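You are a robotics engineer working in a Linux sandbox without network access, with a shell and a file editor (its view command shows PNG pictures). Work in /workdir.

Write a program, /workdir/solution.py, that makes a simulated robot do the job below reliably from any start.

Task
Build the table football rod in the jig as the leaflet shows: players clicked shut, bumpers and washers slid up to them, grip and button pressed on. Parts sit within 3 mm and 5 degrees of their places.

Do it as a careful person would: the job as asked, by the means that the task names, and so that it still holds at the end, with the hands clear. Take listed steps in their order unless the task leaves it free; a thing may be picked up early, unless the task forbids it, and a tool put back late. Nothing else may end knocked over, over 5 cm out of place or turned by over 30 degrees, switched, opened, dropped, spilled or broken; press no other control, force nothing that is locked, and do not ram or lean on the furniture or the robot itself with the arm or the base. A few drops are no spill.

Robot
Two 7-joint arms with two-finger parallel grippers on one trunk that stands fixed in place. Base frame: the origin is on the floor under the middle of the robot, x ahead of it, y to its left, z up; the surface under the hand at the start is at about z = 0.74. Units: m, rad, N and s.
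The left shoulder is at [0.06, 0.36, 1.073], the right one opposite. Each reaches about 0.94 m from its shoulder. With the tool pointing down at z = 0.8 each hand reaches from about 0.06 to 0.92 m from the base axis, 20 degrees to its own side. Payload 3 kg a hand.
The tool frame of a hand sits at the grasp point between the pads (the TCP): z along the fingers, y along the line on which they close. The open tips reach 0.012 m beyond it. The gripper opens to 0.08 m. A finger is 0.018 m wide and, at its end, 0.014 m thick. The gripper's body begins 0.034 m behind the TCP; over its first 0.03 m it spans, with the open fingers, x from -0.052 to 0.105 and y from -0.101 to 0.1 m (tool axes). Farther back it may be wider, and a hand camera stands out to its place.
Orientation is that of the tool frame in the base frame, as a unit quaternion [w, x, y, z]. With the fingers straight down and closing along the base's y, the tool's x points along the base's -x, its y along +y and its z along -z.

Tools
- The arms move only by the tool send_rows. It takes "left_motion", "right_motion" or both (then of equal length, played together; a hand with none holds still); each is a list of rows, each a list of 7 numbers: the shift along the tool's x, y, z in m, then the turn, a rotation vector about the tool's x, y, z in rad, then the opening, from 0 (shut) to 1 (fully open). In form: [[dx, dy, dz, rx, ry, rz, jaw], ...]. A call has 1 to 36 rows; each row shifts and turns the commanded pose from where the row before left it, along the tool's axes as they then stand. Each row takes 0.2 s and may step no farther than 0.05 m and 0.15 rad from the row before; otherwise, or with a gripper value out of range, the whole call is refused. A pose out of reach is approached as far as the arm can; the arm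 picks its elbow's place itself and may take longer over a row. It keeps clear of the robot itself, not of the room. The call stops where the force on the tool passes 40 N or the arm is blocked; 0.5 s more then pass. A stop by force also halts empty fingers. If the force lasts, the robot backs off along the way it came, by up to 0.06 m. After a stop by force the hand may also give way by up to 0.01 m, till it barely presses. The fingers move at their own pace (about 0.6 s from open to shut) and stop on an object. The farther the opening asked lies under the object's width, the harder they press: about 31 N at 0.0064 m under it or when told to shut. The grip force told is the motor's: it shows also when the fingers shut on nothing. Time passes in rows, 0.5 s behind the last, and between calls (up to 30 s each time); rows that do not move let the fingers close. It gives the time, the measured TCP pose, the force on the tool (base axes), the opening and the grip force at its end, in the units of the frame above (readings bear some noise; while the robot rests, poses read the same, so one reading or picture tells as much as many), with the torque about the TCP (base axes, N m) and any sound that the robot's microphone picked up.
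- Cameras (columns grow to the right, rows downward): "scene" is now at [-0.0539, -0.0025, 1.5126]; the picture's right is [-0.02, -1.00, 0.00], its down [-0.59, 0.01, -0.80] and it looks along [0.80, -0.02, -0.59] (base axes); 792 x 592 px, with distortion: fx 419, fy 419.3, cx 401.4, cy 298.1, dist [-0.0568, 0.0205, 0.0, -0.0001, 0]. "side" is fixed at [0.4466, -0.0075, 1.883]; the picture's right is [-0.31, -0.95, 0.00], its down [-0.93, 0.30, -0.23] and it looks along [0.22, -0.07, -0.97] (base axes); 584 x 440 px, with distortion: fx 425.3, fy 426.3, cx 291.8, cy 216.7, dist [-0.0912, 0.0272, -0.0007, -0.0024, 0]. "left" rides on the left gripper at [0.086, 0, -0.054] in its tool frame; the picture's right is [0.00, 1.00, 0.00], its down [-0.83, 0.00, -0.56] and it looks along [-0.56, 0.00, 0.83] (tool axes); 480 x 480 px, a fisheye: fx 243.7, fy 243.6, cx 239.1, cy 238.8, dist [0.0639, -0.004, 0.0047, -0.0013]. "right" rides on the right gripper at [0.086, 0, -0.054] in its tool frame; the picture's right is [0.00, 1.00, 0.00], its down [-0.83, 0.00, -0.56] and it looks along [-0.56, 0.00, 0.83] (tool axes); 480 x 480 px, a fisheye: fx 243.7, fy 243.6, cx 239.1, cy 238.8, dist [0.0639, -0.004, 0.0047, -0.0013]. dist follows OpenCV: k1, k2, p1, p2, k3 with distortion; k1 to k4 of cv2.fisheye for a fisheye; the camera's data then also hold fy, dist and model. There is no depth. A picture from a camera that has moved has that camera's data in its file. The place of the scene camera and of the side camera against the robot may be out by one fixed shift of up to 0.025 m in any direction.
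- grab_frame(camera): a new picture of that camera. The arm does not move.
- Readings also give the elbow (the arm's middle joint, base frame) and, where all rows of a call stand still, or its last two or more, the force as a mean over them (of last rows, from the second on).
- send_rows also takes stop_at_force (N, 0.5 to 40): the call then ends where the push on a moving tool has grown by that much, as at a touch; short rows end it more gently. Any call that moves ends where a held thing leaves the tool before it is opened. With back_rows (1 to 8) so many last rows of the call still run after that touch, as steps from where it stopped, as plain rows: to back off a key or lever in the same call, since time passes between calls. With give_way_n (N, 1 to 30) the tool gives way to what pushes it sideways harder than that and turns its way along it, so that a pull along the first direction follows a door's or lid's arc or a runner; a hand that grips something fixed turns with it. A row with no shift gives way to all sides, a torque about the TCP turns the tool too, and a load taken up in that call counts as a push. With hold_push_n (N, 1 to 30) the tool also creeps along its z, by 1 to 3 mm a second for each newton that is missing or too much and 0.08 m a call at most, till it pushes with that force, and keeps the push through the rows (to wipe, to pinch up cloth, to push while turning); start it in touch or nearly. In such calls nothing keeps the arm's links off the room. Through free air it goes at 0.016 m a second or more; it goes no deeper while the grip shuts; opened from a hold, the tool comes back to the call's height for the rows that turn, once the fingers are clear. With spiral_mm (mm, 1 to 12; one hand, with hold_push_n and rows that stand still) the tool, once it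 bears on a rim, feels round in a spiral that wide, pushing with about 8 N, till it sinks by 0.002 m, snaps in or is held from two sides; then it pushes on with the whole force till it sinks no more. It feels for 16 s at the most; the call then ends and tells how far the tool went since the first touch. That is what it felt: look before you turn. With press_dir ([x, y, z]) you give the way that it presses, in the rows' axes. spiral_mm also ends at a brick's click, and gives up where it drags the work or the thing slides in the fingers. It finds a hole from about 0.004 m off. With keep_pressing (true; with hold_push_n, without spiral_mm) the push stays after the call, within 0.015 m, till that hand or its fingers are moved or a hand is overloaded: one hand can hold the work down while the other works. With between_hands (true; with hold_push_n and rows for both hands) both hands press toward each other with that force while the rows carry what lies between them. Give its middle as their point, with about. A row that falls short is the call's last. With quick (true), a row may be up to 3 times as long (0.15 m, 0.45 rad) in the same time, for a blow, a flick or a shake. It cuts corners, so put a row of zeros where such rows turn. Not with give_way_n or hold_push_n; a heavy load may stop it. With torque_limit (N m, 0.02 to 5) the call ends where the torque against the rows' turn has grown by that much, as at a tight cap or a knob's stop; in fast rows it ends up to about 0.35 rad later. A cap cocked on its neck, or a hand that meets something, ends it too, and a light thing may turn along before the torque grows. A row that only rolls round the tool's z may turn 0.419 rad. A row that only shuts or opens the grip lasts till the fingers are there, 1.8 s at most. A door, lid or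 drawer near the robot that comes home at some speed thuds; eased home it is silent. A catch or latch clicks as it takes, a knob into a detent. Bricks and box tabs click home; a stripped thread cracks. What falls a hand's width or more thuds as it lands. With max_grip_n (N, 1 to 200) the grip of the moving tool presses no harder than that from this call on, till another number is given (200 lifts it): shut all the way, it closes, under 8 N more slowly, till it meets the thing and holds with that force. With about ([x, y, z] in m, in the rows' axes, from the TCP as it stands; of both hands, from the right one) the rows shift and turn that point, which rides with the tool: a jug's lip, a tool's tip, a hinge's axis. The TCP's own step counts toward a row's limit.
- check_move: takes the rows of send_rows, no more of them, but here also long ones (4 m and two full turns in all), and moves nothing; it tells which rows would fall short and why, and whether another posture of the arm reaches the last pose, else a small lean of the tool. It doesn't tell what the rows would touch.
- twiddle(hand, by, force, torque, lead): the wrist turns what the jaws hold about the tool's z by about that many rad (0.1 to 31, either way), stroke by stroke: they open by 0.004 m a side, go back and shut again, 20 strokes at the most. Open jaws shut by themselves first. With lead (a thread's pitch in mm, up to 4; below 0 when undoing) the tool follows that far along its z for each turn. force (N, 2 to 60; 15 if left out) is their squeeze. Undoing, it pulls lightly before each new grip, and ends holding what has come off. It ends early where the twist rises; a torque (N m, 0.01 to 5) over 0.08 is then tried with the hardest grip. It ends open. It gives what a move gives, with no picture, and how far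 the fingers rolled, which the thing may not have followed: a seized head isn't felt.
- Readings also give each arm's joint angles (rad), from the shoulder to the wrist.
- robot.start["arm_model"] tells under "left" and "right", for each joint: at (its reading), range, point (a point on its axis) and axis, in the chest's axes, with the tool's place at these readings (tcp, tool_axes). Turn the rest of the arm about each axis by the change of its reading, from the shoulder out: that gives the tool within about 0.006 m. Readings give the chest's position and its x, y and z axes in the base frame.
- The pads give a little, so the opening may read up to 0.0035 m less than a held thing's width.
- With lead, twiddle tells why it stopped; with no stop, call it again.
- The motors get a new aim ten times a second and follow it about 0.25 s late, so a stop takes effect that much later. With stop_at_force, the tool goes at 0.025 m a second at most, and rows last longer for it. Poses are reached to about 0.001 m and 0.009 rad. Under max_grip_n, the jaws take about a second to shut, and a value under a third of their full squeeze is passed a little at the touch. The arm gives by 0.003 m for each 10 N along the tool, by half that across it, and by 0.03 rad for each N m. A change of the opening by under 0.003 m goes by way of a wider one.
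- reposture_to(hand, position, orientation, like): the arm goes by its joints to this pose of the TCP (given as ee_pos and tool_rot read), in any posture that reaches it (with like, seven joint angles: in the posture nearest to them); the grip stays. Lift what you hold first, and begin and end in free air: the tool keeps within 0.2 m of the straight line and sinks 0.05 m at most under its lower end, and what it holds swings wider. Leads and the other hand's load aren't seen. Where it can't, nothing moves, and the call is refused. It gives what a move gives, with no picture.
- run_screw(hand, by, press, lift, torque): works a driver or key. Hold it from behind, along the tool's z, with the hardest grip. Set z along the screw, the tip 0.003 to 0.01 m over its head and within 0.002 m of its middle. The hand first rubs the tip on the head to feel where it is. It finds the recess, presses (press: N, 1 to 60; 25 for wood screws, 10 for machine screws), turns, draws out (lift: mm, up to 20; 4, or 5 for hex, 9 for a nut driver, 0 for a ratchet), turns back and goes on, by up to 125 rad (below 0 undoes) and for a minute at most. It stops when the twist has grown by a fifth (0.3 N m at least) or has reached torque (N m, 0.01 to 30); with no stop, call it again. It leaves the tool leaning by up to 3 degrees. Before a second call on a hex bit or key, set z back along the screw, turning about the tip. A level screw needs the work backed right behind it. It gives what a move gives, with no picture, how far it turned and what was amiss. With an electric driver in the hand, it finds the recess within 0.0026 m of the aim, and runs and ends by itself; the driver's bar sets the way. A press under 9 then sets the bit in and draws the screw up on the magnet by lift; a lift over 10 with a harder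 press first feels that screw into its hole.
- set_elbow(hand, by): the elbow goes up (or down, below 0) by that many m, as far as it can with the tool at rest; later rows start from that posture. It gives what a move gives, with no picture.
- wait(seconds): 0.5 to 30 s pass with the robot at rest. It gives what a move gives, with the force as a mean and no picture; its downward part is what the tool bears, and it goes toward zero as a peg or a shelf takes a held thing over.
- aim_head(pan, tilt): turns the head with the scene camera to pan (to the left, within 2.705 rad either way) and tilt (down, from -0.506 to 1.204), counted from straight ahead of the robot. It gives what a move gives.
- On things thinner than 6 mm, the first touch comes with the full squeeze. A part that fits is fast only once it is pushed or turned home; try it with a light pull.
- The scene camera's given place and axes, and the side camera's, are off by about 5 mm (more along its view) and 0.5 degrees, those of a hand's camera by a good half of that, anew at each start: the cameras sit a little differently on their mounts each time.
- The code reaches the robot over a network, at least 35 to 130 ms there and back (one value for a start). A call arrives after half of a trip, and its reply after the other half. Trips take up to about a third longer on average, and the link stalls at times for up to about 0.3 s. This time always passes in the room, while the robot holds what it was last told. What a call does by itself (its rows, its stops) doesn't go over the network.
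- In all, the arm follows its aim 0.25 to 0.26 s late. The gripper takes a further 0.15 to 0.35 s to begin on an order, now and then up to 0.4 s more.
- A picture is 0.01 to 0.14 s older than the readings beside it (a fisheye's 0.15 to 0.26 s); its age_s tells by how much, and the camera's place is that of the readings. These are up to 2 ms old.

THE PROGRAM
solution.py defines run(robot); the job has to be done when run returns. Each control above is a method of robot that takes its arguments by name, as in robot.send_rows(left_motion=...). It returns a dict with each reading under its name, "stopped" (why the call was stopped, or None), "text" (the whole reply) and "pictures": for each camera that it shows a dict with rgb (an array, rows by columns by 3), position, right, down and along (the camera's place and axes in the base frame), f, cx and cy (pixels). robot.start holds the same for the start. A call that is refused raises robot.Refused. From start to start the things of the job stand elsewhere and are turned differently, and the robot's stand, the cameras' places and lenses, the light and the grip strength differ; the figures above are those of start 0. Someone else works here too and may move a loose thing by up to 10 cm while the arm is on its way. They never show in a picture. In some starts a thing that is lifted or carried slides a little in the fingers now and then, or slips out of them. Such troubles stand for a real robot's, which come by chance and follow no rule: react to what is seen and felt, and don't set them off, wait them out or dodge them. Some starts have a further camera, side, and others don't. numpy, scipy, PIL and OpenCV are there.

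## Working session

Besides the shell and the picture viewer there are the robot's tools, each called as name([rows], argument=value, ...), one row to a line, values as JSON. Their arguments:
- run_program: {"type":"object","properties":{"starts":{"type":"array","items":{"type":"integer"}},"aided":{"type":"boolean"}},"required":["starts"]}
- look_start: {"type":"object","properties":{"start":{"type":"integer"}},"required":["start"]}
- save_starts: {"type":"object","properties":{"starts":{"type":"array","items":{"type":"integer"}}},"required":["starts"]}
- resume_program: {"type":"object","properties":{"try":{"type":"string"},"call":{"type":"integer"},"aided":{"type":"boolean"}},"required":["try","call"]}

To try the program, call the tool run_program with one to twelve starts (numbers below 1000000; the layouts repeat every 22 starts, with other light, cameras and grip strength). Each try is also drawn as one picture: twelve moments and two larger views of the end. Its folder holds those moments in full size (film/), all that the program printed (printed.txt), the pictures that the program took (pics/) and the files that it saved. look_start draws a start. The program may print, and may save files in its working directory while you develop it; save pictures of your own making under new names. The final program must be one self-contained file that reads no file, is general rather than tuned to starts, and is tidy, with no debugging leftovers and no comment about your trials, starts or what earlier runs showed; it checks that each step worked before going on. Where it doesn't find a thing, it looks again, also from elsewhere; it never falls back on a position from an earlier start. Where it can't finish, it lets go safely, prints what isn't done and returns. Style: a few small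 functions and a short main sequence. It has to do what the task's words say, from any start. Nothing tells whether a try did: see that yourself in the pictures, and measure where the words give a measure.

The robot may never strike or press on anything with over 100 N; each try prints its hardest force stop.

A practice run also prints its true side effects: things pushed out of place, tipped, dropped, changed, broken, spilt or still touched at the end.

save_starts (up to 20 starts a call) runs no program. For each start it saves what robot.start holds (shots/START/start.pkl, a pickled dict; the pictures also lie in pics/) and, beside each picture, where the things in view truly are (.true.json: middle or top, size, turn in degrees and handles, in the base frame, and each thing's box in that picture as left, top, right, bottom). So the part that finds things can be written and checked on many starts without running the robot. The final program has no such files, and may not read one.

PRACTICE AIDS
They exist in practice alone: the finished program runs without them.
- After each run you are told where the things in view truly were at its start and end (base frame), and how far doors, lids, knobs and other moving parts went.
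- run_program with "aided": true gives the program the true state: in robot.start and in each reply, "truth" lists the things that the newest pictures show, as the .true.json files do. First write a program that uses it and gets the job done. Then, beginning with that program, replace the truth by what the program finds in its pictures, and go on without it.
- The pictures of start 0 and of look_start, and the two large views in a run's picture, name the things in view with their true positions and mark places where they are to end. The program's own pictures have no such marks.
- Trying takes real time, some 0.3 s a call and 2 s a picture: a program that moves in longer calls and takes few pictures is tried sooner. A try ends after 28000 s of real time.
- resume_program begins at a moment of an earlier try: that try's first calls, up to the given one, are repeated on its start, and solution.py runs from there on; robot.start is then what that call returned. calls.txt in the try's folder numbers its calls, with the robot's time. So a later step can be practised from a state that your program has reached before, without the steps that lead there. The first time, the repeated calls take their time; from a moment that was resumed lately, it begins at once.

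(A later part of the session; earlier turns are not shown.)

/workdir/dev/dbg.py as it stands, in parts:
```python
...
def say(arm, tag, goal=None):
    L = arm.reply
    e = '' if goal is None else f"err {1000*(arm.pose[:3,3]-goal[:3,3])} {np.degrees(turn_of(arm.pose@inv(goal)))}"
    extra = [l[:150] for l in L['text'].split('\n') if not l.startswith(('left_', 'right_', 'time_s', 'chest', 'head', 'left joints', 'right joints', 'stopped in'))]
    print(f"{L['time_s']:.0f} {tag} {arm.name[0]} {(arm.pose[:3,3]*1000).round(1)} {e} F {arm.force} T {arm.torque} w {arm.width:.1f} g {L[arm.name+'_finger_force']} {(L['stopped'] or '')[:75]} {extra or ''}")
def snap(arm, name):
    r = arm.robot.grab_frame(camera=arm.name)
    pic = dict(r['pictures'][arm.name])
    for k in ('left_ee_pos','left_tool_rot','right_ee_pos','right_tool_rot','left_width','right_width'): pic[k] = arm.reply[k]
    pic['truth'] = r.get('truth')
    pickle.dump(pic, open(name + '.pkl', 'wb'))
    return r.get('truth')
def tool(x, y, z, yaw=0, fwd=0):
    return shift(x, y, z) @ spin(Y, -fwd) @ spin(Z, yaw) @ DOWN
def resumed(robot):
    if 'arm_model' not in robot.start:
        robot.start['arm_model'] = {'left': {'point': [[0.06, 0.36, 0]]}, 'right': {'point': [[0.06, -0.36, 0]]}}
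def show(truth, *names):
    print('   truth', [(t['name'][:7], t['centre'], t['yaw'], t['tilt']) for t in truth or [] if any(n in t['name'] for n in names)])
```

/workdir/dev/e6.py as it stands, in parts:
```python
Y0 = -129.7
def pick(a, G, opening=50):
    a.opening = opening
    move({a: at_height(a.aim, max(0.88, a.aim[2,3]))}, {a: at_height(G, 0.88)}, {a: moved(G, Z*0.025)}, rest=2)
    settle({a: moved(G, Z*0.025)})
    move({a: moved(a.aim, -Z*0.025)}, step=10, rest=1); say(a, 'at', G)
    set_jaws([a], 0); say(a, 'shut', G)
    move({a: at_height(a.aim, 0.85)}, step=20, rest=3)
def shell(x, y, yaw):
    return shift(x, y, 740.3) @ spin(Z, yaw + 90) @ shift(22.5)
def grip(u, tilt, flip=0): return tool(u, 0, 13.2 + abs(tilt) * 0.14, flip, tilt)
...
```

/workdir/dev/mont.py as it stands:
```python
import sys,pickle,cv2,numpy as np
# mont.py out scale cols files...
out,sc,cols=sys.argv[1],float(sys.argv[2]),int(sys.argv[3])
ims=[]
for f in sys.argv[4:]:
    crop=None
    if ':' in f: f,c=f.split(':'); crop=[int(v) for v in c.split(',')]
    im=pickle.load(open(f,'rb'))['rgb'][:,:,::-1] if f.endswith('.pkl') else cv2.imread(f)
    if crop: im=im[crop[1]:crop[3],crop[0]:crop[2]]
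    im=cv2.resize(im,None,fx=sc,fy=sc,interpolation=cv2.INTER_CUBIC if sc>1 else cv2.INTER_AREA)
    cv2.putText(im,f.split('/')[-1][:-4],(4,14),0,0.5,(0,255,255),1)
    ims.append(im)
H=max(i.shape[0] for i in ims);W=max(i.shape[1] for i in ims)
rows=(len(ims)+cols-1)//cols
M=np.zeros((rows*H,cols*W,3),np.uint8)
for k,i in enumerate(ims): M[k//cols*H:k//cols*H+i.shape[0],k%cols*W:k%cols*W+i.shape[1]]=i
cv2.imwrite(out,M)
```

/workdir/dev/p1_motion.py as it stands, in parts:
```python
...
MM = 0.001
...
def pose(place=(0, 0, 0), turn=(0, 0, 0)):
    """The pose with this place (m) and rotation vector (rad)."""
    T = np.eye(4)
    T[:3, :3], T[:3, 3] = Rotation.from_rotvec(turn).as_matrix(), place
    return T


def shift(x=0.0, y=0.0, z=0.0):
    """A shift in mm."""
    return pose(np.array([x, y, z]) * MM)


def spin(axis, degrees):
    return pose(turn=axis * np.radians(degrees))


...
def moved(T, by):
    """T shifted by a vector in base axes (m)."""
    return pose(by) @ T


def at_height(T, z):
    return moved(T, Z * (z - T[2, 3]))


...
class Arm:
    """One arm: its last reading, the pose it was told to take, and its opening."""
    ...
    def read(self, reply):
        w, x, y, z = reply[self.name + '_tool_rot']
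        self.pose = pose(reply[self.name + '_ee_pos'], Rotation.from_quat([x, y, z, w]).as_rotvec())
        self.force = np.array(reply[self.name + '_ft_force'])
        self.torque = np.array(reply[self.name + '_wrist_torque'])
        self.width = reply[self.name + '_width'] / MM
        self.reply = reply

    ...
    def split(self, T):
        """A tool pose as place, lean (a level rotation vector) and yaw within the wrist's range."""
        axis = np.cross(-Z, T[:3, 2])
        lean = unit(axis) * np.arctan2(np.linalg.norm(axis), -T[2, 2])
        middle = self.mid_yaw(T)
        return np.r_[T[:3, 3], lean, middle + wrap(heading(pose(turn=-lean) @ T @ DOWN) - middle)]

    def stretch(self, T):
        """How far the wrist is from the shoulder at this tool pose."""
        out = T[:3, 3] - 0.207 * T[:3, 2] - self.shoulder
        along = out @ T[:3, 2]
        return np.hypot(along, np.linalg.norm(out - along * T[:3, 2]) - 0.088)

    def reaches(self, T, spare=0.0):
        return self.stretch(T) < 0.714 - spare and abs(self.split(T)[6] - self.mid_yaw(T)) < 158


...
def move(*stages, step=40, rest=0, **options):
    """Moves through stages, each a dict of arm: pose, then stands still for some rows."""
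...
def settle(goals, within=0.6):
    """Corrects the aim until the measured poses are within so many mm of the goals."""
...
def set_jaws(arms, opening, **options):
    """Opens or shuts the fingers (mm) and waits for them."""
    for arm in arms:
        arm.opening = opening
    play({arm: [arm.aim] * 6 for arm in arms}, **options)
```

```bash
cd /workdir/dev; cut -c1-260 ../runs/009_start0/printed.txt | head -26; R=../runs/009_start0; python3 mont.py /tmp/a.png 1.1 3 ../runs/008_start0/{p0a,p2b,rodR1}.pkl $R/{s0a,s0c,s2a}.pkl
```

```text
0.5846403167292721 True 0.6483104377027383
174 at r [ 714.6 -460.9  755.4] err [ 0.48 -0.4   1.9 ] [-0.1  -0.89  0.06] F [-0.3 -0.9  3.9] T [ 0.03 -0.34 -0.04] w 50.3 g 0.0  
176 shut r [ 714.7 -461.   755.1] err [ 0.58 -0.5   1.6 ] [-0.02 -0.97  0.06] F [0.  0.1 4. ] T [ 0.01 -0.31  0.01] w 33.1 g 30.5  
184 over r [ 791.1 -299.5  818.4] err [-0.1  0.2 11.9] [ 0.   -0.11 -0.34] F [ 0.2 -0.3 -1.2] T [ 0.02 -0.03  0.  ] w 33.1 g 31.1  
186 down r [ 790.8 -300.1  808.4] err [-0.4 -0.4  1.9] [ 0.   -0.11 -0.34] F [-0.2 -0.4 -0.2] T [ 0.03  0.03 -0.01] w 33.1 g 30.7 stopped in row 8 (right hand): the force on the tool changed by as much as  ['heard: snap']
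187 press r [ 790.9 -300.   808.4] err [-0.3 -0.3  1.9] [ 0.   -0.11 -0.34] F [-2.   0.1  3.7] T [-0.02  0.04  0.01] w 33.1 g 30.8  
189 press r [ 790.8 -300.   808.4] err [-0.4 -0.3  1.9] [ 0.   -0.11 -0.34] F [0.4 0.4 4. ] T [ 0.01  0.09 -0.01] w 33.1 g 30.8  
190 press r [ 790.8 -300.   808.4] err [-0.4 -0.3  1.9] [ 0.   -0.23 -0.34] F [-1.2 -0.5  9.2] T [-0.01  0.13  0.01] w 33.1 g 30.7  
191 press r [ 790.9 -300.   808.4] err [-0.3 -0.3  1.9] [ 0.   -0.23 -0.34] F [-3.1 -1.3 13.7] T [-0.02  0.15  0.  ] w 33.1 g 30.9  
   truth [('striped', [0.788, -0.3, 0.8], -90.0, 0), ('striped', [0.624, -0.427, 0.746], -24.0, 0), ('striped', [0.766, -0.668, 0.746], 107.0, 0)]
194 open r [ 790.9 -300.   808.4] err [-0.3 -0.3  1.9] [ 0.   -0.11 -0.34] F [0.6 0.  0.4] T [ 0.01  0.01 -0.01] w 45.8 g 0.1  
   truth [('striped', [0.788, -0.3, 0.8], -90.0, 0), ('striped', [0.624, -0.427, 0.746], -24.0, 0), ('striped', [0.766, -0.668, 0.746], 107.0, 0)]
0.49390682380155065 True 0.6810889373641899
204 at r [ 626.1 -423.7  753.3] err [ 0.68  0.1  -0.2 ] [ 0.19 -0.29  0.08] F [ 0.6  0.4 -0.5] T [-0.02  0.    0.01] w 50.0 g 0.0  
206 shut r [ 626.2 -423.4  753.4] err [ 0.78  0.4  -0.1 ] [-0.23 -0.28 -0.34] F [ 0.2  0.  -0.3] T [ 0.01 -0.03  0.01] w 33.3 g 31.2  
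214 over r [ 791.4 -129.5  819. ] err [ 0.2  0.2 12.5] [-0.11 -0.23 -0.11] F [ 0.3 -0.5 -0.1] T [ 0.   -0.04 -0.01] w 33.3 g 31.1  
216 down r [ 791.7 -129.5  806.5] err [0.5 0.2 0. ] [-0.23  0.   -0.11] F [ 0.3 -1.  -1.3] T [-0.02  0.07 -0.01] w 33.3 g 30.9 stopped in row 9 (right hand): the force on the tool changed by as much as  ['heard: snap']
218 press r [ 791.7 -129.5  806.5] err [0.5 0.2 0. ] [-0.23 -0.11 -0.11] F [0.8 0.  3. ] T [-0.07  0.03 -0.06] w 33.3 g 31.2  
219 press r [ 791.6 -129.5  806.5] err [0.4 0.2 0. ] [-0.23 -0.11 -0.11] F [1.  0.1 4.5] T [-0.04  0.1  -0.02] w 33.3 g 30.8  
220 press r [ 791.7 -129.5  806.5] err [0.5 0.2 0. ] [-0.23 -0.11 -0.11] F [-3.1 -0.7  9.1] T [-0.03  0.14  0.  ] w 33.3 g 30.1  
222 press r [ 791.8 -129.4  806.5] err [0.6 0.3 0. ] [-0.23 -0.23 -0.11] F [-1.4 -0.9 11.2] T [-0.09  0.21  0.04] w 33.3 g 31.1  
   truth [('striped', [0.788, -0.3, 0.8], -90.0, 0), ('striped', [0.788, -0.129, 0.8], -90.0, 0), ('striped', [0.766, -0.668, 0.746], 107.0, 0)]
224 open r [ 791.7 -129.4  806.6] err [0.5 0.3 0.1] [-0.23 -0.11 -0.11] F [-0.1  0.6  0.3] T [0.02 0.02 0.01] w 45.9 g 0.1  
   truth [('striped', [0.788, -0.3, 0.8], -90.0, 0), ('striped', [0.788, -0.129, 0.8], -90.0, 0), ('striped', [0.766, -0.668, 0.746], 107.0, 0)]
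0.7266715271010502 False 0.7085886125370473
235 at r [ 762.7 -669.3  753.3] err [ 0.05 -0.28 -0.2 ] [-0.13  0.1   0.02] F [-1.1  0.1 -0.4] T [ 0.02  0.03 -0.01] w 50.1 g 0.0  
```

View /tmp/a.png

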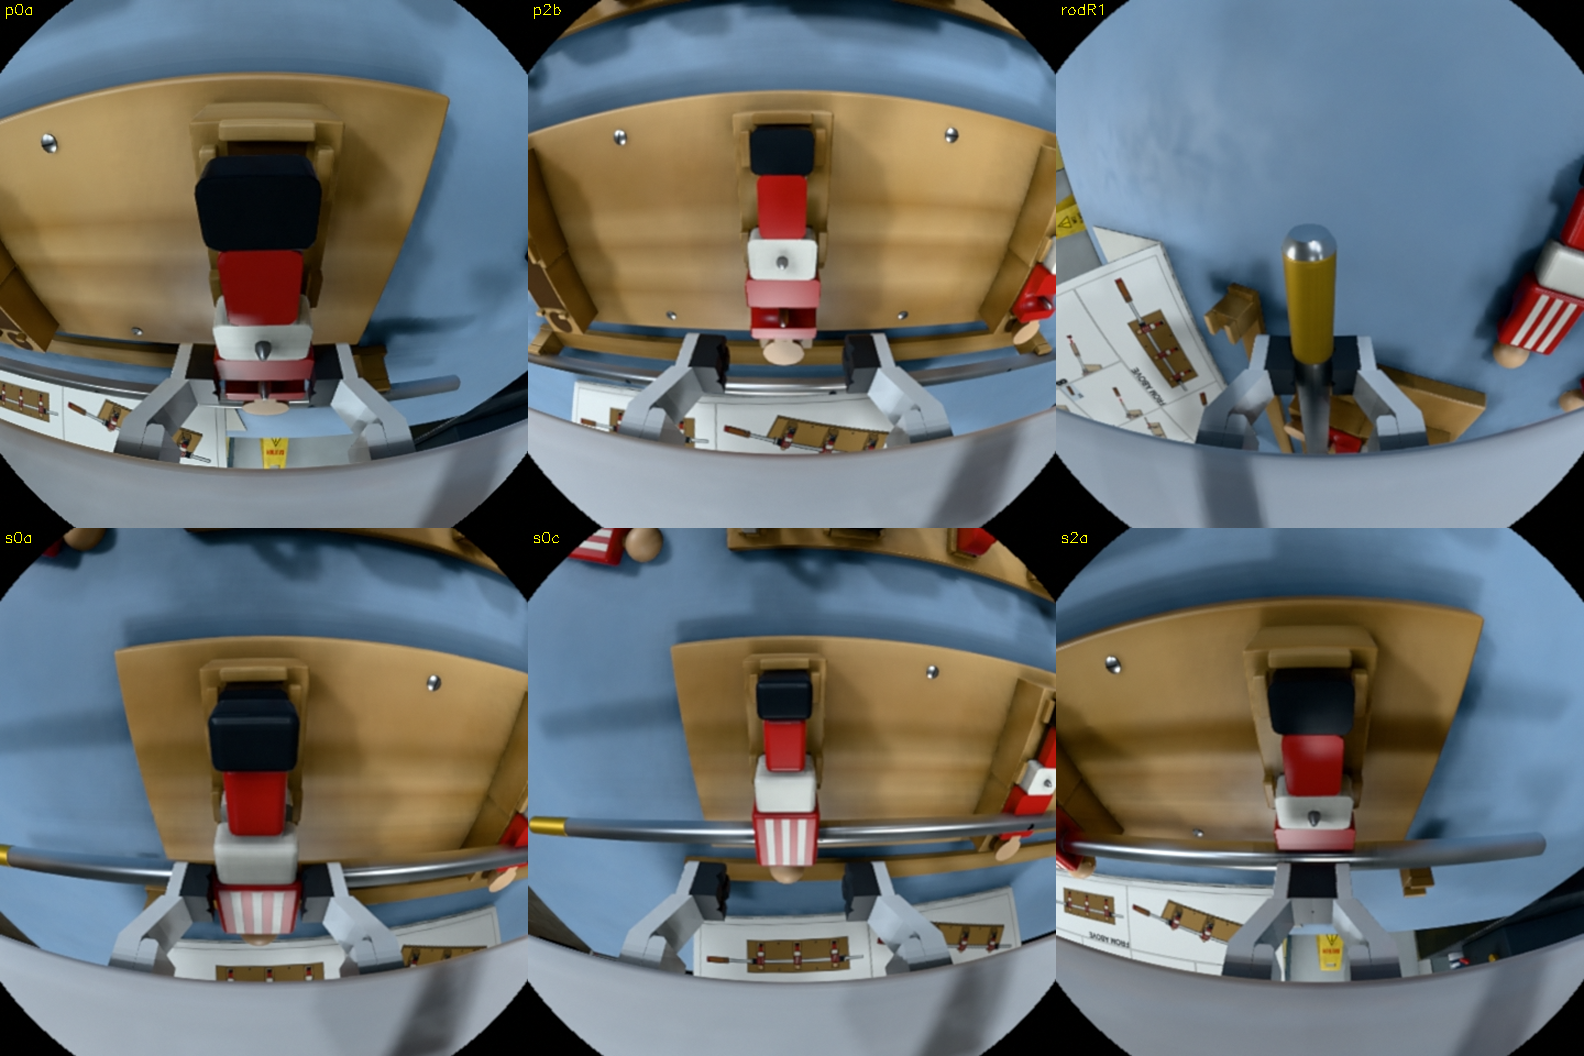

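```bash
cd /workdir/dev; sed -n '136,152p' ../runs/009_start0/calls.txt | tr '\n' ';'; head -3 ../runs/009_start0/calls.txt; ls ../runs/009_start0/film
```

```text
136 233.0 s send_rows;137 234.0 s send_rows;138 235.4 s send_rows;139 237.6 s send_rows;140 239.7 s send_rows;141 242.3 s send_rows;142 244.7 s send_rows;143 250.5 s send_rows;144 251.5 s send_rows;145 252.9 s send_rows;146 255.5 s send_rows;147 257.7 s send_rows;148 262.1 s send_rows;149 263.1 s send_rows;150 263.2 s grab_frame;151 265.9 s send_rows;152 266.0 s grab_frame;1 2.0 s send_rows
2 5.3 s send_rows
3 6.3 s send_rows
00_0s.png
01_18s.png
02_38s.png
03_55s.png
04_73s.png
05_94s.png
06_121s.png
07_144s.png
08_171s.png
09_206s.png
10_245s.png
11_284s.png
```

```bash
cd /workdir/dev; cat > e7.py <<'E'
def run(robot):
    resumed(robot)
    L, R = Arm(robot, 'left'), Arm(robot, 'right')
    R.opening = 0
    say(R, 'start'); show(snap(R, 'a0'), 'striped')
    s = shift(600, -450, 740.3) @ spin(Z, 90); g0 = tool(-19, 0, 13.2, 180, 0)
    print(R.split(R.aim), R.split(s @ g0))
    print(move({R: at_height(s @ g0, 0.85)}, {R: moved(s @ g0, Z*0.001)}, rest=1)); say(R, 'moved'); print(R.reply['text'][-700:])
    show(snap(R, 'a1'), 'striped')
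E
cat p1_motion.py dbg.py e7.py > ../solution.py
```

```text
(no output)
```

resume_program(try="runs/009_start0", call=140, aided=true)

```text
start 0: the program ran to its end; ended at 243 s after 3 calls; force stops 0; side effects: none; picture: runs/010_start0/film.png
truly, at the start (base frame, m): steel rod middle [0.905, -0.13, 0.777], turned 90.0 degrees; pegged player shell middle [0.641, 0.116, 0.749], turned -115.0 degrees; pegged player shell middle [0.776, 0.279, 0.749], turned 8.0 degrees; pegged player shell middle [0.672, 0.287, 0.749], turned 170.0 degrees; rubber bumper middle [0.639, 0.005, 0.763], turned 0.0 degrees; nylon washer middle [0.641, 0.056, 0.763], turned -180.0 degrees; rubber bumper middle [0.639, -0.265, 0.763], turned 0.0 degrees; nylon washer middle [0.642, -0.316, 0.763], turned -180.0 degrees; striped player shell middle [0.714, -0.464, 0.746], turned -2.0 degrees; striped player shell middle [0.624, -0.427, 0.746], turned -24.0 degrees; striped player shell middle [0.766, -0.668, 0.746], turned 107.0 degrees; wooden grip middle [0.641, -0.1, 0.762], turned 180.0 degrees; end button middle [0.641, -0.199, 0.761], turned 134.0 degrees
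truly, at the end (base frame, m): steel rod middle [0.81, -0.164, 0.793], turned 122.0 degrees; pegged player shell middle [0.787, 0.041, 0.789], turned -90.0 degrees; pegged player shell middle [0.788, -0.129, 0.789], turned -90.0 degrees; pegged player shell middle [0.788, -0.3, 0.789], turned -90.0 degrees; rubber bumper middle [0.639, 0.005, 0.763], turned 0.0 degrees; nylon washer middle [0.641, 0.056, 0.763], turned -180.0 degrees; rubber bumper middle [0.639, -0.265, 0.763], turned 0.0 degrees; nylon washer middle [0.642, -0.316, 0.763], turned -180.0 degrees; striped player shell middle [0.788, -0.3, 0.8], turned -90.0 degrees; striped player shell middle [0.788, -0.129, 0.8], turned -90.0 degrees; striped player shell middle [0.665, -0.545, 0.746], turned 45.0 degrees; wooden grip middle [0.641, -0.1, 0.762], turned 180.0 degrees; end button middle [0.641, -0.199, 0.761], turned 134.0 degrees; floor fan vanes middle [0.45, 0.764, 0.99], turned to 0.0 degrees (shut 0.0, open 180.0)
truly, parts that move: floor fan vanes turns from 0 (shut) to 180 (open) degrees: 0 at the start, 0 to 0 on the way, 0 at the end
240 start r [ 762.4 -670.3  850.8]  F [-0.9 -0.4 -0.1] T [ 0.02  0.04 -0.04] w 33.1 g 30.7  
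   truth [('striped', [0.788, -0.3, 0.8], -90.0, 0), ('striped', [0.788, -0.129, 0.8], -90.0, 0), ('striped', [0.766, -0.669, 0.842], 107.0, 0)]
[ 0.76 -0.67  0.85 -0.    0.    0.   17.14] [  0.6   -0.47   0.75  -0.     0.     0.   -90.  ]
stopped in row 15 (right hand): the held thing left the tool; the commanded pose is now the measured one
243 moved r [ 614.2 -484.1  849.6]  F [0.2 0.1 0.1] T [-0.08  0.   -0.01] w 0.0 g 22.6 stopped in row 15 (right hand): the held thing left the tool; the commanded ['heard: thud']
7, -0.002, 0.724, 0.061]
left_elbow: [0.1439, 0.3587, 1.3893]
right_ee_pos: [0.6142, -0.4841, 0.8496]
right_tool_rot: [0.005, 0.653, 0.757, 0.0]
right_ft_force: [0.2, 0.1, 0.1]
right_wrist_torque: [-0.08, 0.0, -0.01]
right_width: 0.0
right_finger_force: 22.6
right_joint angles: [0.349, 0.476, -0.559, 2.145, 0.426, 0.62, 0.915]
right_elbow: [0.2714, -0.3295, 1.3223]
right joints allow a turn about the tool's z of: [1.571, -5.585]
chest position: [-0.0001, 0.0005, 1.073]
chest axes: [[1.0, 0.0, 0.0002], [0.0, 1.0, -0.0003], [-0.0002, 0.0003, 1.0]]
head pan, tilt: [-0.023, 0.637]
heard: thud
stopped in row 15 (right hand): the held thing left the tool; the commanded pose is now the measured one
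   truth [('striped', [0.788, -0.3, 0.8], -90.0, 0), ('striped', [0.788, -0.129, 0.8], -90.0, 0), ('striped', [0.665, -0.545, 0.746], 45.0, 0)]
```

```bash
cd /workdir/dev
tail -2 ../runs/009_start0/calls.txt; python3 - <<'E'
s=open('e6.py').read()
s=s[:s.index('def run')]+'''
def slide(a, G, name, force=8):
    cut = move({a: G}, step=5, stop_at_force=force); say(a, name, G); return cut
def run(robot):
    resumed(robot)
    L, R = Arm(robot, 'left'), Arm(robot, 'right')
    def nest(k): return shift(810.2, Y0 + 170 * k, 793.3)
    a = R; g = grip(-19, 12, 180); s = shell(711, -605, 71); G = nest(1) @ g
    print(R.stretch(s @ g), R.reaches(s @ g), R.stretch(G), R.reaches(G))
    g0 = grip(-19, 0, 180); pick(R, s @ g0); s = shift(620, -520, 740.3) @ spin(Z, 170)
    print(move({R: at_height(s @ g0, 0.85)}, {R: moved(s @ g0, Z*0.001)}, rest=1)); set_jaws([R], 50)
    g = grip(-19, 13, 180); pick(R, s @ g); G = nest(1) @ g
    print(move({a: at_height(a.aim, 0.87)}, {a: at_height(G, 0.87)}, {a: moved(G, Z*0.012)}, rest=2))
    settle({a: moved(G, Z*0.012)}); say(a, 'over', G); snap(a, f's3a')
    move({a: moved(a.aim, -Z*0.017)}, step=2, stop_at_force=5); say(a, 'down', G)
    set_jaws([a], 46)
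    move({a: at_height(a.aim, 0.87)}, step=20, rest=3); show(snap(a, f's3c'), 'striped')
    move({R: tool(650, -420, 950, 90)})
    for name, x, y, half, seat in ('bumper', 639, 135, 12, 199), ('washer', 641.3, 186, 3.5, 214.5):
        for a in R, L:
            sd = a.side; off = 0 if name == 'bumper' else 4
            g = tool(0, sd * off, 3, -90 * sd)
            pick(a, shift(x, -130 + sd * y, 762.5) @ g, 46); snap(a, name + a.name + '0')
            end = Y0 + (300 if sd > 0 else -370)
            def on(y): return shift(810.2, y, 793.3) @ spin(Y, -12 if sd > 0 else 0) @ g
            pre = on(end + sd * (half + 8))
            print(move({a: at_height(pre, 0.85)}, {a: pre}, rest=2)); settle({a: pre}); say(a, 'pre', pre); snap(a, name + a.name + '1')
            d = a.aim[:3, 3] - pre[:3, 3]
            if not slide(a, moved(on(end - sd * 30), d), 'onto'):
                snap(a, name + a.name + '2')
                slide(a, moved(on(Y0 + sd * (seat - 5)), d), 'along')
            show(snap(a, name + a.name + '3'), name)
            set_jaws([a], 46)
            move({a: a.aim @ shift(0, 0, -40)}, {a: at_height(a.aim, 0.88)}, rest=2); show(snap(a, name + a.name + '4'), name, 'rod')
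            move({a: tool(650, -130 + 330 * sd, 920, -90 * sd)})
'''
open('e8.py','w').write(s)
E
cat p1_motion.py dbg.py e8.py > ../solution.py
```

```text
164 283.0 s grab_frame
165 284.0 s send_rows
```

resume_program(try="runs/009_start0", call=165, aided=true)

```text
start 0: the program ran to its end; ended at 442 s after 96 calls; force stops 2, the hardest at 40 N; side effects: none; picture: runs/011_start0/film.png
truly, at the start (base frame, m): steel rod middle [0.905, -0.13, 0.777], turned 90.0 degrees; pegged player shell middle [0.641, 0.116, 0.749], turned -115.0 degrees; pegged player shell middle [0.776, 0.279, 0.749], turned 8.0 degrees; pegged player shell middle [0.672, 0.287, 0.749], turned 170.0 degrees; rubber bumper middle [0.639, 0.005, 0.763], turned 0.0 degrees; nylon washer middle [0.641, 0.056, 0.763], turned -180.0 degrees; rubber bumper middle [0.639, -0.265, 0.763], turned 0.0 degrees; nylon washer middle [0.642, -0.316, 0.763], turned -180.0 degrees; striped player shell middle [0.714, -0.464, 0.746], turned -2.0 degrees; striped player shell middle [0.624, -0.427, 0.746], turned -24.0 degrees; striped player shell middle [0.766, -0.668, 0.746], turned 107.0 degrees; wooden grip middle [0.641, -0.1, 0.762], turned 180.0 degrees; end button middle [0.641, -0.199, 0.761], turned 134.0 degrees
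truly, at the end (base frame, m): steel rod middle [0.81, -0.166, 0.793], turned 2.0 degrees; pegged player shell middle [0.787, 0.04, 0.789], turned -90.0 degrees; pegged player shell middle [0.787, -0.13, 0.789], turned -90.0 degrees; pegged player shell middle [0.788, -0.3, 0.789], turned -90.0 degrees; rubber bumper middle [0.809, 0.069, 0.792], turned 1.0 degrees; nylon washer middle [0.809, 0.087, 0.792], turned 0.0 degrees; rubber bumper middle [0.811, -0.522, 0.752], turned 96.0 degrees; nylon washer middle [0.811, -0.342, 0.792], turned -180.0 degrees; striped player shell middle [0.788, -0.3, 0.8], turned -90.0 degrees; striped player shell middle [0.787, -0.13, 0.8], turned -91.0 degrees; striped player shell middle [0.601, -0.473, 0.747], turned 0.0 degrees; wooden grip middle [0.641, -0.1, 0.762], turned 180.0 degrees; end button middle [0.641, -0.199, 0.761], turned 134.0 degrees
truly, parts that move: floor fan vanes turns from 0 (shut) to 180 (open) degrees: 0 at the start, 0 to 0 on the way, 0 at the end
.0, 90), ('rubber ', [0.811, -0.522, 0.752], 96.0, 180)]
   truth [('steel r', [0.81, -0.167, 0.793], 1.0, 90), ('rubber ', [0.81, 0.069, 0.792], 1.0, 90), ('rubber ', [0.811, -0.522, 0.752], 96.0, 180)]
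391 at r [ 643.1 -320.1  769.5] err [ 1.8 -0.1  4. ] [-0.08 -1.38 -0.32] F [-1.3 -2.4  7. ] T [ 0.16 -0.67 -0.07] w 45.3 g 0.0  ['stops so far: 2, the hardest at 40 N']
394 shut r [ 642.8 -320.2  769.5] err [ 1.5 -0.2  4. ] [-0.08 -1.38 -0.32] F [-1.1 -0.9  6.9] T [ 0.15 -0.59 -0.11] w 28.3 g 31.1  ['stops so far: 2, the hardest at 40 N']
None
402 pre r [ 809.9 -515.1  795.9] err [-0.3  0.1 -0.4] [-0.24 -0.24 -0.16] F [-0.2 -0.1 -0.3] T [ 0.03  0.03 -0.01] w 28.3 g 31.2  ['stops so far: 2, the hardest at 40 N']
404 onto r [ 809.8 -473.7  797.2] err [0.92 0.74 2.08] [ 0.24 -0.24  0.32] F [ 0.7 -1.8  2.2] T [ 0.01  0.03 -0.03] w 28.3 g 30.9  ['stops so far: 2, the hardest at 40 N']
410 along r [ 808.7 -343.9  797.7] err [-0.18  0.04  2.58] [ 0.16 -0.32  0.16] F [ 3.8 -1.5  1.4] T [ 0.01 -0.02 -0.01] w 28.3 g 30.3  ['stops so far: 2, the hardest at 40 N']
   truth [('nylon w', [0.641, 0.056, 0.763], -180.0, 90), ('nylon w', [0.809, -0.339, 0.792], -180.0, 90)]
   truth [('steel r', [0.81, -0.163, 0.793], 1.0, 90), ('nylon w', [0.641, 0.056, 0.763], -180.0, 90), ('nylon w', [0.809, -0.339, 0.792], -180.0, 90)]
423 at l [641.1  59.5 764.9] err [-0.2 -0.5 -0.6] [ 0.   -0.16  0.16] F [ 0.3 -0.3 -0.6] T [ 0.   -0.01 -0.04] w 46.3 g 0.1  ['stops so far: 2, the hardest at 40 N']
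426 shut l [640.4  59.5 765. ] err [-0.9 -0.5 -0.5] [ 0.   -0.16 -0.  ] F [-2.8 -0.8  1.5] T [ 0.    0.04 -0.01] w 28.7 g 31.1  ['stops so far: 2, the hardest at 40 N']
None
431 pre l [809.6 186.2 796.6] err [0.02 0.4  0.37] [-0.17 -0.01  0.06] F [-0.3  0.5 -0.3] T [0.   0.   0.01] w 28.6 g 31.3  ['stops so far: 2, the hardest at 40 N']
433 onto l [809.6 145.6 796. ] err [ 0.02  1.3  -0.23] [-0.01  0.15  0.08] F [ 0.2  0.7 -0.7] T [ 0.02  0.   -0.01] w 28.7 g 31.2  ['stops so far: 2, the hardest at 40 N']
437 along l [810.   89.3 795.7] err [ 0.42  5.5  -0.53] [0.23 0.23 0.11] F [-0.2  0.2 -1.3] T [ 0.05 -0.01 -0.04] w 28.7 g 30.4 stopped in row 13 (left hand): the force on the tool changed by as much as  ['stops so far: 2, the hardest at 40 N']
   truth [('nylon w', [0.81, 0.086, 0.794], 2.0, 90), ('nylon w', [0.81, -0.343, 0.792], 180.0, 90)]
   truth [('steel r', [0.81, -0.166, 0.793], 2.0, 90), ('nylon w', [0.809, 0.087, 0.792], 0.0, 90), ('nylon w', [0.811, -0.342, 0.792], -180.0, 90)]
```

```bash
cd /workdir/dev; cut -c1-260 ../runs/011_start0/printed.txt | head -30
```

```text
0.6561789721596015 True 0.7136976008296235 True
292 at r [ 707.6 -604.5  754. ] err [-0.09 -0.64  0.5 ] [-0.04 -0.23 -0.11] F [-0.6  0.2 -0.3] T [-0.04 -0.02  0.02] w 49.7 g 0.0  ['stops so far: 2, the hardest at 40 N']
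294 shut r [ 707.5 -604.7  754. ] err [-0.19 -0.84  0.5 ] [-0.04 -0.23 -0.11] F [ 0.4 -0.1 -0.3] T [0.03 0.01 0.  ] w 0.2 g 24.3  ['stops so far: 2, the hardest at 40 N']
None
308 at r [ 639.1 -523.4  756.3] err [ 0.39 -0.1   0.98] [-0.08  0.14  0.08] F [ 0.6 -0.5  0.1] T [ 0.01 -0.01  0.  ] w 50.4 g 0.0  ['stops so far: 2, the hardest at 40 N']
310 shut r [ 639.1 -523.4  756.3] err [ 0.39 -0.1   0.98] [-0.08  0.14  0.08] F [-0.5  0.2 -0.2] T [-0.01 -0.02 -0.01] w 0.0 g 23.7  ['stops so far: 2, the hardest at 40 N']
None
320 over r [791.   40.7 820.6] err [-0.2   0.4  12.28] [ 0.14 -0.1  -0.21] F [-1.5  0.5 -0.3] T [-0.01  0.02 -0.02] w 0.0 g 23.5  ['stops so far: 2, the hardest at 40 N']
323 down r [791.6  40.9 806.8] err [ 0.4   0.6  -1.52] [ 0.14  0.03 -0.21] F [-0.1  0.5  0.8] T [-0.03 -0.05  0.  ] w 0.0 g 23.0 stopped in row 9 (right hand): the force on the tool changed by as much as  ['stops so far: 2, the hardest at 40 N']
   truth [('striped', [0.788, -0.3, 0.8], -90.0, 0), ('striped', [0.788, -0.129, 0.8], -90.0, 0), ('striped', [0.601, -0.473, 0.747], 0.0, 0)]
339 at r [ 638.7 -264.9  765.5] err [-0.3  0.1 -0. ] [-0.   -0.16 -0.16] F [-0.4  0.5 -0.2] T [ 0.    0.   -0.01] w 45.9 g 0.1  ['stops so far: 2, the hardest at 40 N']
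342 shut r [ 638.7 -265.1  765.3] err [-0.3 -0.1 -0.2] [-0.41 -0.08 -0.16] F [ 0.2 -0.1 -0.1] T [-0.02 -0.01 -0.03] w 28.8 g 30.8  ['stops so far: 2, the hardest at 40 N']
None
347 pre r [ 810.3 -520.   796.8] err [ 0.1 -0.3  0.5] [-0.16  0.    0.  ] F [ 0.  -0.1  0.2] T [ 0.    0.   -0.02] w 28.3 g 31.2  ['stops so far: 2, the hardest at 40 N']
349 onto r [ 811.2 -507.4  797. ] err [  1.  -37.7   0.7] [-0.49  0.   -0.16] F [-0.8  0.1 -1.9] T [-0.02 -0.01  0.03] w 28.3 g 30.9 stopped in row 6 (right hand): the force on the tool changed by as much as  ['stops so far: 2, the hardest at 40 N']
   truth [('rubber ', [0.639, 0.005, 0.763], 0.0, 90), ('rubber ', [0.812, -0.507, 0.794], -1.0, 90)]
   truth [('steel r', [0.81, -0.163, 0.793], 180.0, 90), ('rubber ', [0.639, 0.005, 0.763], 0.0, 90), ('rubber ', [0.811, -0.522, 0.752], 96.0, 180)]
363 at l [637.8   4.7 765.4] err [-1.2 -0.3 -0.1] [-0.24  0.08 -0.  ] F [ 0.4 -0.5 -0.5] T [-0.01  0.    0.  ] w 46.2 g 0.0  ['stops so far: 2, the hardest at 40 N']
366 shut l [638.3   5.  765.9] err [-0.7  0.   0.4] [ 0.16 -0.    0.16] F [0.4 0.3 0.4] T [ 0.01 -0.01 -0.02] w 28.4 g 31.1  ['stops so far: 2, the hardest at 40 N']
None
371 pre l [809.5 190.6 796.4] err [-0.08  0.3   0.17] [-0.07 -0.09 -0.09] F [ 0.3 -0.2 -0.5] T [ 0.    0.02 -0.01] w 28.3 g 31.2  ['stops so far: 2, the hardest at 40 N']
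374 onto l [810.3 140.8 796. ] err [ 0.72  0.5  -0.23] [ 0.02 -0.02 -0.16] F [-0.6  0.7  0.8] T [ 0.01  0.   -0.02] w 28.3 g 30.9  ['stops so far: 2, the hardest at 40 N']
378 along l [809.4  68.5 796.3] err [-0.18  4.2   0.07] [ 0.33  0.15 -0.05] F [-1.7  7.1  2.2] T [ 0.11  0.05 -0.01] w 28.4 g 30.7  ['stops so far: 2, the hardest at 40 N']
   truth [('rubber ', [0.81, 0.069, 0.792], 0.0, 90), ('rubber ', [0.811, -0.522, 0.752], 96.0, 180)]
   truth [('steel r', [0.81, -0.167, 0.793], 1.0, 90), ('rubber ', [0.81, 0.069, 0.792], 1.0, 90), ('rubber ', [0.811, -0.522, 0.752], 96.0, 180)]
391 at r [ 643.1 -320.1  769.5] err [ 1.8 -0.1  4. ] [-0.08 -1.38 -0.32] F [-1.3 -2.4  7. ] T [ 0.16 -0.67 -0.07] w 45.3 g 0.0  ['stops so far: 2, the hardest at 40 N']
394 shut r [ 642.8 -320.2  769.5] err [ 1.5 -0.2  4. ] [-0.08 -1.38 -0.32] F [-1.1 -0.9  6.9] T [ 0.15 -0.59 -0.11] w 28.3 g 31.1  ['stops so far: 2, the hardest at 40 N']
None
402 pre r [ 809.9 -515.1  795.9] err [-0.3  0.1 -0.4] [-0.24 -0.24 -0.16] F [-0.2 -0.1 -0.3] T [ 0.03  0.03 -0.01] w 28.3 g 31.2  ['stops so far: 2, the hardest at 40 N']
404 onto r [ 809.8 -473.7  797.2] err [0.92 0.74 2.08] [ 0.24 -0.24  0.32] F [ 0.7 -1.8  2.2] T [ 0.01  0.03 -0.03] w 28.3 g 30.9  ['stops so far: 2, the hardest at 40 N']
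```

```bash
cd /workdir/dev
python3 - <<'E'
s=open('e6.py').read()
s=s[:s.index('def run')]+'''
def feel(a, d, far, limit, name, step=1.5):
    p0 = a.pose[:3, 3].copy()
    for i in range(40):
        F = a.force - (a.force @ d) * d
        move({a: moved(a.aim, (d * step + (F * 0.12 if np.linalg.norm(F) > 0.8 else 0)) * MM)}, rest=2)
        print('   ', name, (a.pose[:3, 3] * 1000).round(1), a.force, a.torque, a.width, a.reply['stopped'] or '', [l for l in a.reply['text'].split('\\n') if 'heard' in l] or '')
        if (a.pose[:3, 3] - p0) @ d > far * MM or -a.force @ d > limit or a.reply['stopped']: break
def run(robot):
    resumed(robot)
    L, R = Arm(robot, 'left'), Arm(robot, 'right')
    a = R; end = Y0 - 370
    move({R: tool(650, -420, 950, 90)})
    g = tool(0, 0, 3, 90)
    def on(y): return shift(810.2, y, 793.3) @ g
    pick(a, shift(639, -265, 762.5) @ spin(Y, -7) @ g, 46)
    pre = on(end - 16); move({a: at_height(pre, 0.85)}, {a: pre}, rest=2); settle({a: pre}); snap(a, 'b1')
    feel(a, Y, 16, 20, 'bumper')
    move({a: moved(a.aim, Y * ((Y0 - 196) * MM - a.aim[1, 3]))}, step=5, stop_at_force=8); say(a, 'along')
    set_jaws([a], 46)
    move({a: a.aim @ shift(0, 0, -40)}, {a: at_height(a.aim, 0.88)}, rest=2); show(snap(a, 'b4'), 'bumper', 'rod')
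    move({a: tool(810, end + 40, 835, 90)}, rest=2); snap(a, 'end')
    move({a: at_height(a.aim, 0.88)})
    pick(a, shift(641, -100, 762) @ spin(Y, -7) @ g, 46)
    pre = on(end - 52); move({a: at_height(pre, 0.85)}, {a: pre}, rest=2); settle({a: pre}); snap(a, 'g1')
    feel(a, Y, 14, 20, 'grip'); feel(a, Y, 50, 30, 'grip', 3)
    show(snap(a, 'g2'), 'grip', 'rod')
    set_jaws([a], 46); ye = a.pose[1, 3] * 1000 - 48
    move({a: a.aim @ shift(0, 0, -40)}, {a: at_height(a.aim, 0.88)}, rest=2); show(snap(a, 'g4'), 'grip', 'rod')
    pick(a, shift(641, -205, 761) @ spin(Y, -7) @ g, 46)
    pre = on(ye - 22); move({a: at_height(pre, 0.85)}, {a: pre}, rest=2); settle({a: pre}); snap(a, 'c1')
    feel(a, Y, 20, 25, 'button')
    set_jaws([a], 46)
    move({a: a.aim @ shift(0, 0, -40)}, rest=2); show(snap(a, 'c4'), 'button', 'grip', 'rod')
'''
open('e9.py','w').write(s)
E
cat p1_motion.py dbg.py e9.py > ../solution.py
```

```text
(no output)
```

resume_program(try="runs/009_start0", call=165, aided=true)

```text
start 0: the program ran to its end; ended at 425 s after 103 calls; force stops 5, the hardest at 49 N; side effects: none; picture: runs/012_start0/film.png
truly, at the start (base frame, m): steel rod middle [0.905, -0.13, 0.777], turned 90.0 degrees; pegged player shell middle [0.641, 0.116, 0.749], turned -115.0 degrees; pegged player shell middle [0.776, 0.279, 0.749], turned 8.0 degrees; pegged player shell middle [0.672, 0.287, 0.749], turned 170.0 degrees; rubber bumper middle [0.639, 0.005, 0.763], turned 0.0 degrees; nylon washer middle [0.641, 0.056, 0.763], turned -180.0 degrees; rubber bumper middle [0.639, -0.265, 0.763], turned 0.0 degrees; nylon washer middle [0.642, -0.316, 0.763], turned -180.0 degrees; striped player shell middle [0.714, -0.464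, 0.746], turned -2.0 degrees; striped player shell middle [0.624, -0.427, 0.746], turned -24.0 degrees; striped player shell middle [0.766, -0.668, 0.746], turned 107.0 degrees; wooden grip middle [0.641, -0.1, 0.762], turned 180.0 degrees; end button middle [0.641, -0.199, 0.761], turned 134.0 degrees
truly, at the end (base frame, m): steel rod middle [0.81, -0.163, 0.793], turned 3.0 degrees; pegged player shell middle [0.787, 0.041, 0.789], turned -89.0 degrees; pegged player shell middle [0.787, -0.129, 0.789], turned -89.0 degrees; pegged player shell middle [0.787, -0.299, 0.789], turned -89.0 degrees; rubber bumper middle [0.639, 0.005, 0.763], turned 0.0 degrees; nylon washer middle [0.641, 0.056, 0.763], turned -180.0 degrees; rubber bumper middle [0.81, -0.329, 0.792], turned 0.0 degrees; nylon washer middle [0.642, -0.316, 0.763], turned -180.0 degrees; striped player shell middle [0.787, -0.299, 0.8], turned -89.0 degrees; striped player shell middle [0.787, -0.129, 0.8], turned -89.0 degrees; striped player shell middle [0.601, -0.473, 0.747], turned 0.0 degrees; wooden grip middle [0.81, -0.501, 0.793], turned 180.0 degrees; end button middle [0.64, -0.198, 0.761], turned 172.0 degrees; leaflet middle [1.084, -0.203, 0.873], turned -86.0 degrees; floor fan vanes middle [0.45, 0.764, 0.99], turned to 0.0 degrees (shut 0.0, open 180.0)
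truly, parts that move: floor fan vanes turns from 0 (shut) to 180 (open) degrees: 0 at the start, 0 to 0 on the way, 0 at the end
8] [ 0.07  0.03 -0.03] 27.7  
    grip [ 809.3 -500.2  794.1] [ 0.8 -4.2 -1.7] [ 0.05  0.02 -0.05] 27.7  ['heard: snap']
    grip [ 809.8 -500.   793.8] [ 0.7 -9.1 -1.6] [0.09 0.02 0.07] 27.7  
    grip [ 809.6 -499.8  794. ] [  0.1 -13.1  -1.9] [ 0.06  0.   -0.01] 27.7  
    grip [ 809.5 -499.7  794.1] [  0.9 -16.9  -0.9] [0.02 0.06 0.05] 27.7  
    grip [ 809.7 -496.2  794.6] [  0.8 -16.   -0.8] [0.   0.01 0.03] 27.599999999999998  
    grip [ 810.1 -496.1  794.5] [ -1.  -20.2   0.3] [ 0.02 -0.01  0.05] 27.599999999999998  
    grip [ 809.8 -490.6  795.2] [  0.6 -16.2   0.2] [-0.03 -0.01 -0.01] 27.599999999999998  
    grip [ 809.6 -490.5  795.2] [  1.8 -21.1  -0.7] [0.02 0.   0.03] 28.099999999999998  
    grip [ 809.7 -488.   795.2] [  1.9 -21.7  -0.7] [-0.05 -0.02  0.02] 27.5  
    grip [ 809.7 -486.7  795.4] [  1.3 -23.6   0.8] [-0.04  0.02  0.01] 27.5  
   truth [('steel r', [0.81, -0.162, 0.793], 2.0, 90), ('wooden ', [0.81, -0.5, 0.793], 180.0, 90)]
   truth [('steel r', [0.81, -0.163, 0.793], 3.0, 90), ('wooden ', [0.81, -0.501, 0.793], 180.0, 90)]
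401 at r [ 639.6 -205.   763.5] err [-1.03  0.   -0.48] [0.08 0.27 0.  ] F [ 0.3  0.8 -0.6] T [-0.05 -0.03  0.  ] w 46.3 g 0.0  ['stops so far: 2, the hardest at 40 N']
404 shut r [ 638.6 -204.9  763.1] err [-2.03  0.1  -0.88] [0.15 0.51 0.17] F [-5.1 -0.6  1.6] T [0.01 0.41 0.15] w 28.4 g 30.5  ['stops so far: 2, the hardest at 40 N']
    button [ 639.4 -208.3  765.7] [-0.6 -0.1  2.2] [ 0.07 -0.11 -0.09] 27.799999999999997  
    button [ 639.4 -208.3  765.7] [-1.1 -2.6  1.4] [-0.03  0.36  0.1 ] 27.799999999999997  
    button [ 639.4 -208.3  765.7] [-0.9 -4.9  1.5] [-0.01  0.06  0.02] 27.799999999999997  
    button [ 639.4 -208.2  765.7] [ 1.1 -8.6  1.1] [-0.08  0.2   0.1 ] 27.799999999999997  
    button [ 639.4 -208.2  765.7] [ -0.1 -10.4   0.7] [-0.11 -0.12  0.  ] 27.799999999999997  
    button [ 639.4 -208.2  765.6] [ -2.7 -14.9   1.9] [-0.09 -0.12  0.08] 27.799999999999997  
    button [ 639.4 -208.2  765.6] [ -0.6 -16.7   1.5] [-0.12 -0.18  0.1 ] 27.799999999999997  
    button [ 639.4 -208.1  765.6] [ -0.1 -20.    0. ] [-0.25  0.05  0.17] 27.799999999999997  
    button [ 639.4 -208.1  765.6] [ -1.6 -21.6   0.7] [-0.29 -0.21  0.08] 27.799999999999997  
    button [ 639.4 -208.   765.6] [ -2.5 -26.5   1.3] [-0.28  0.18  0.17] 27.799999999999997  
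   truth [('steel r', [0.81, -0.163, 0.793], 3.0, 90), ('wooden ', [0.81, -0.501, 0.793], 180.0, 90), ('end but', [0.64, -0.198, 0.761], 172.0, 94)]
```

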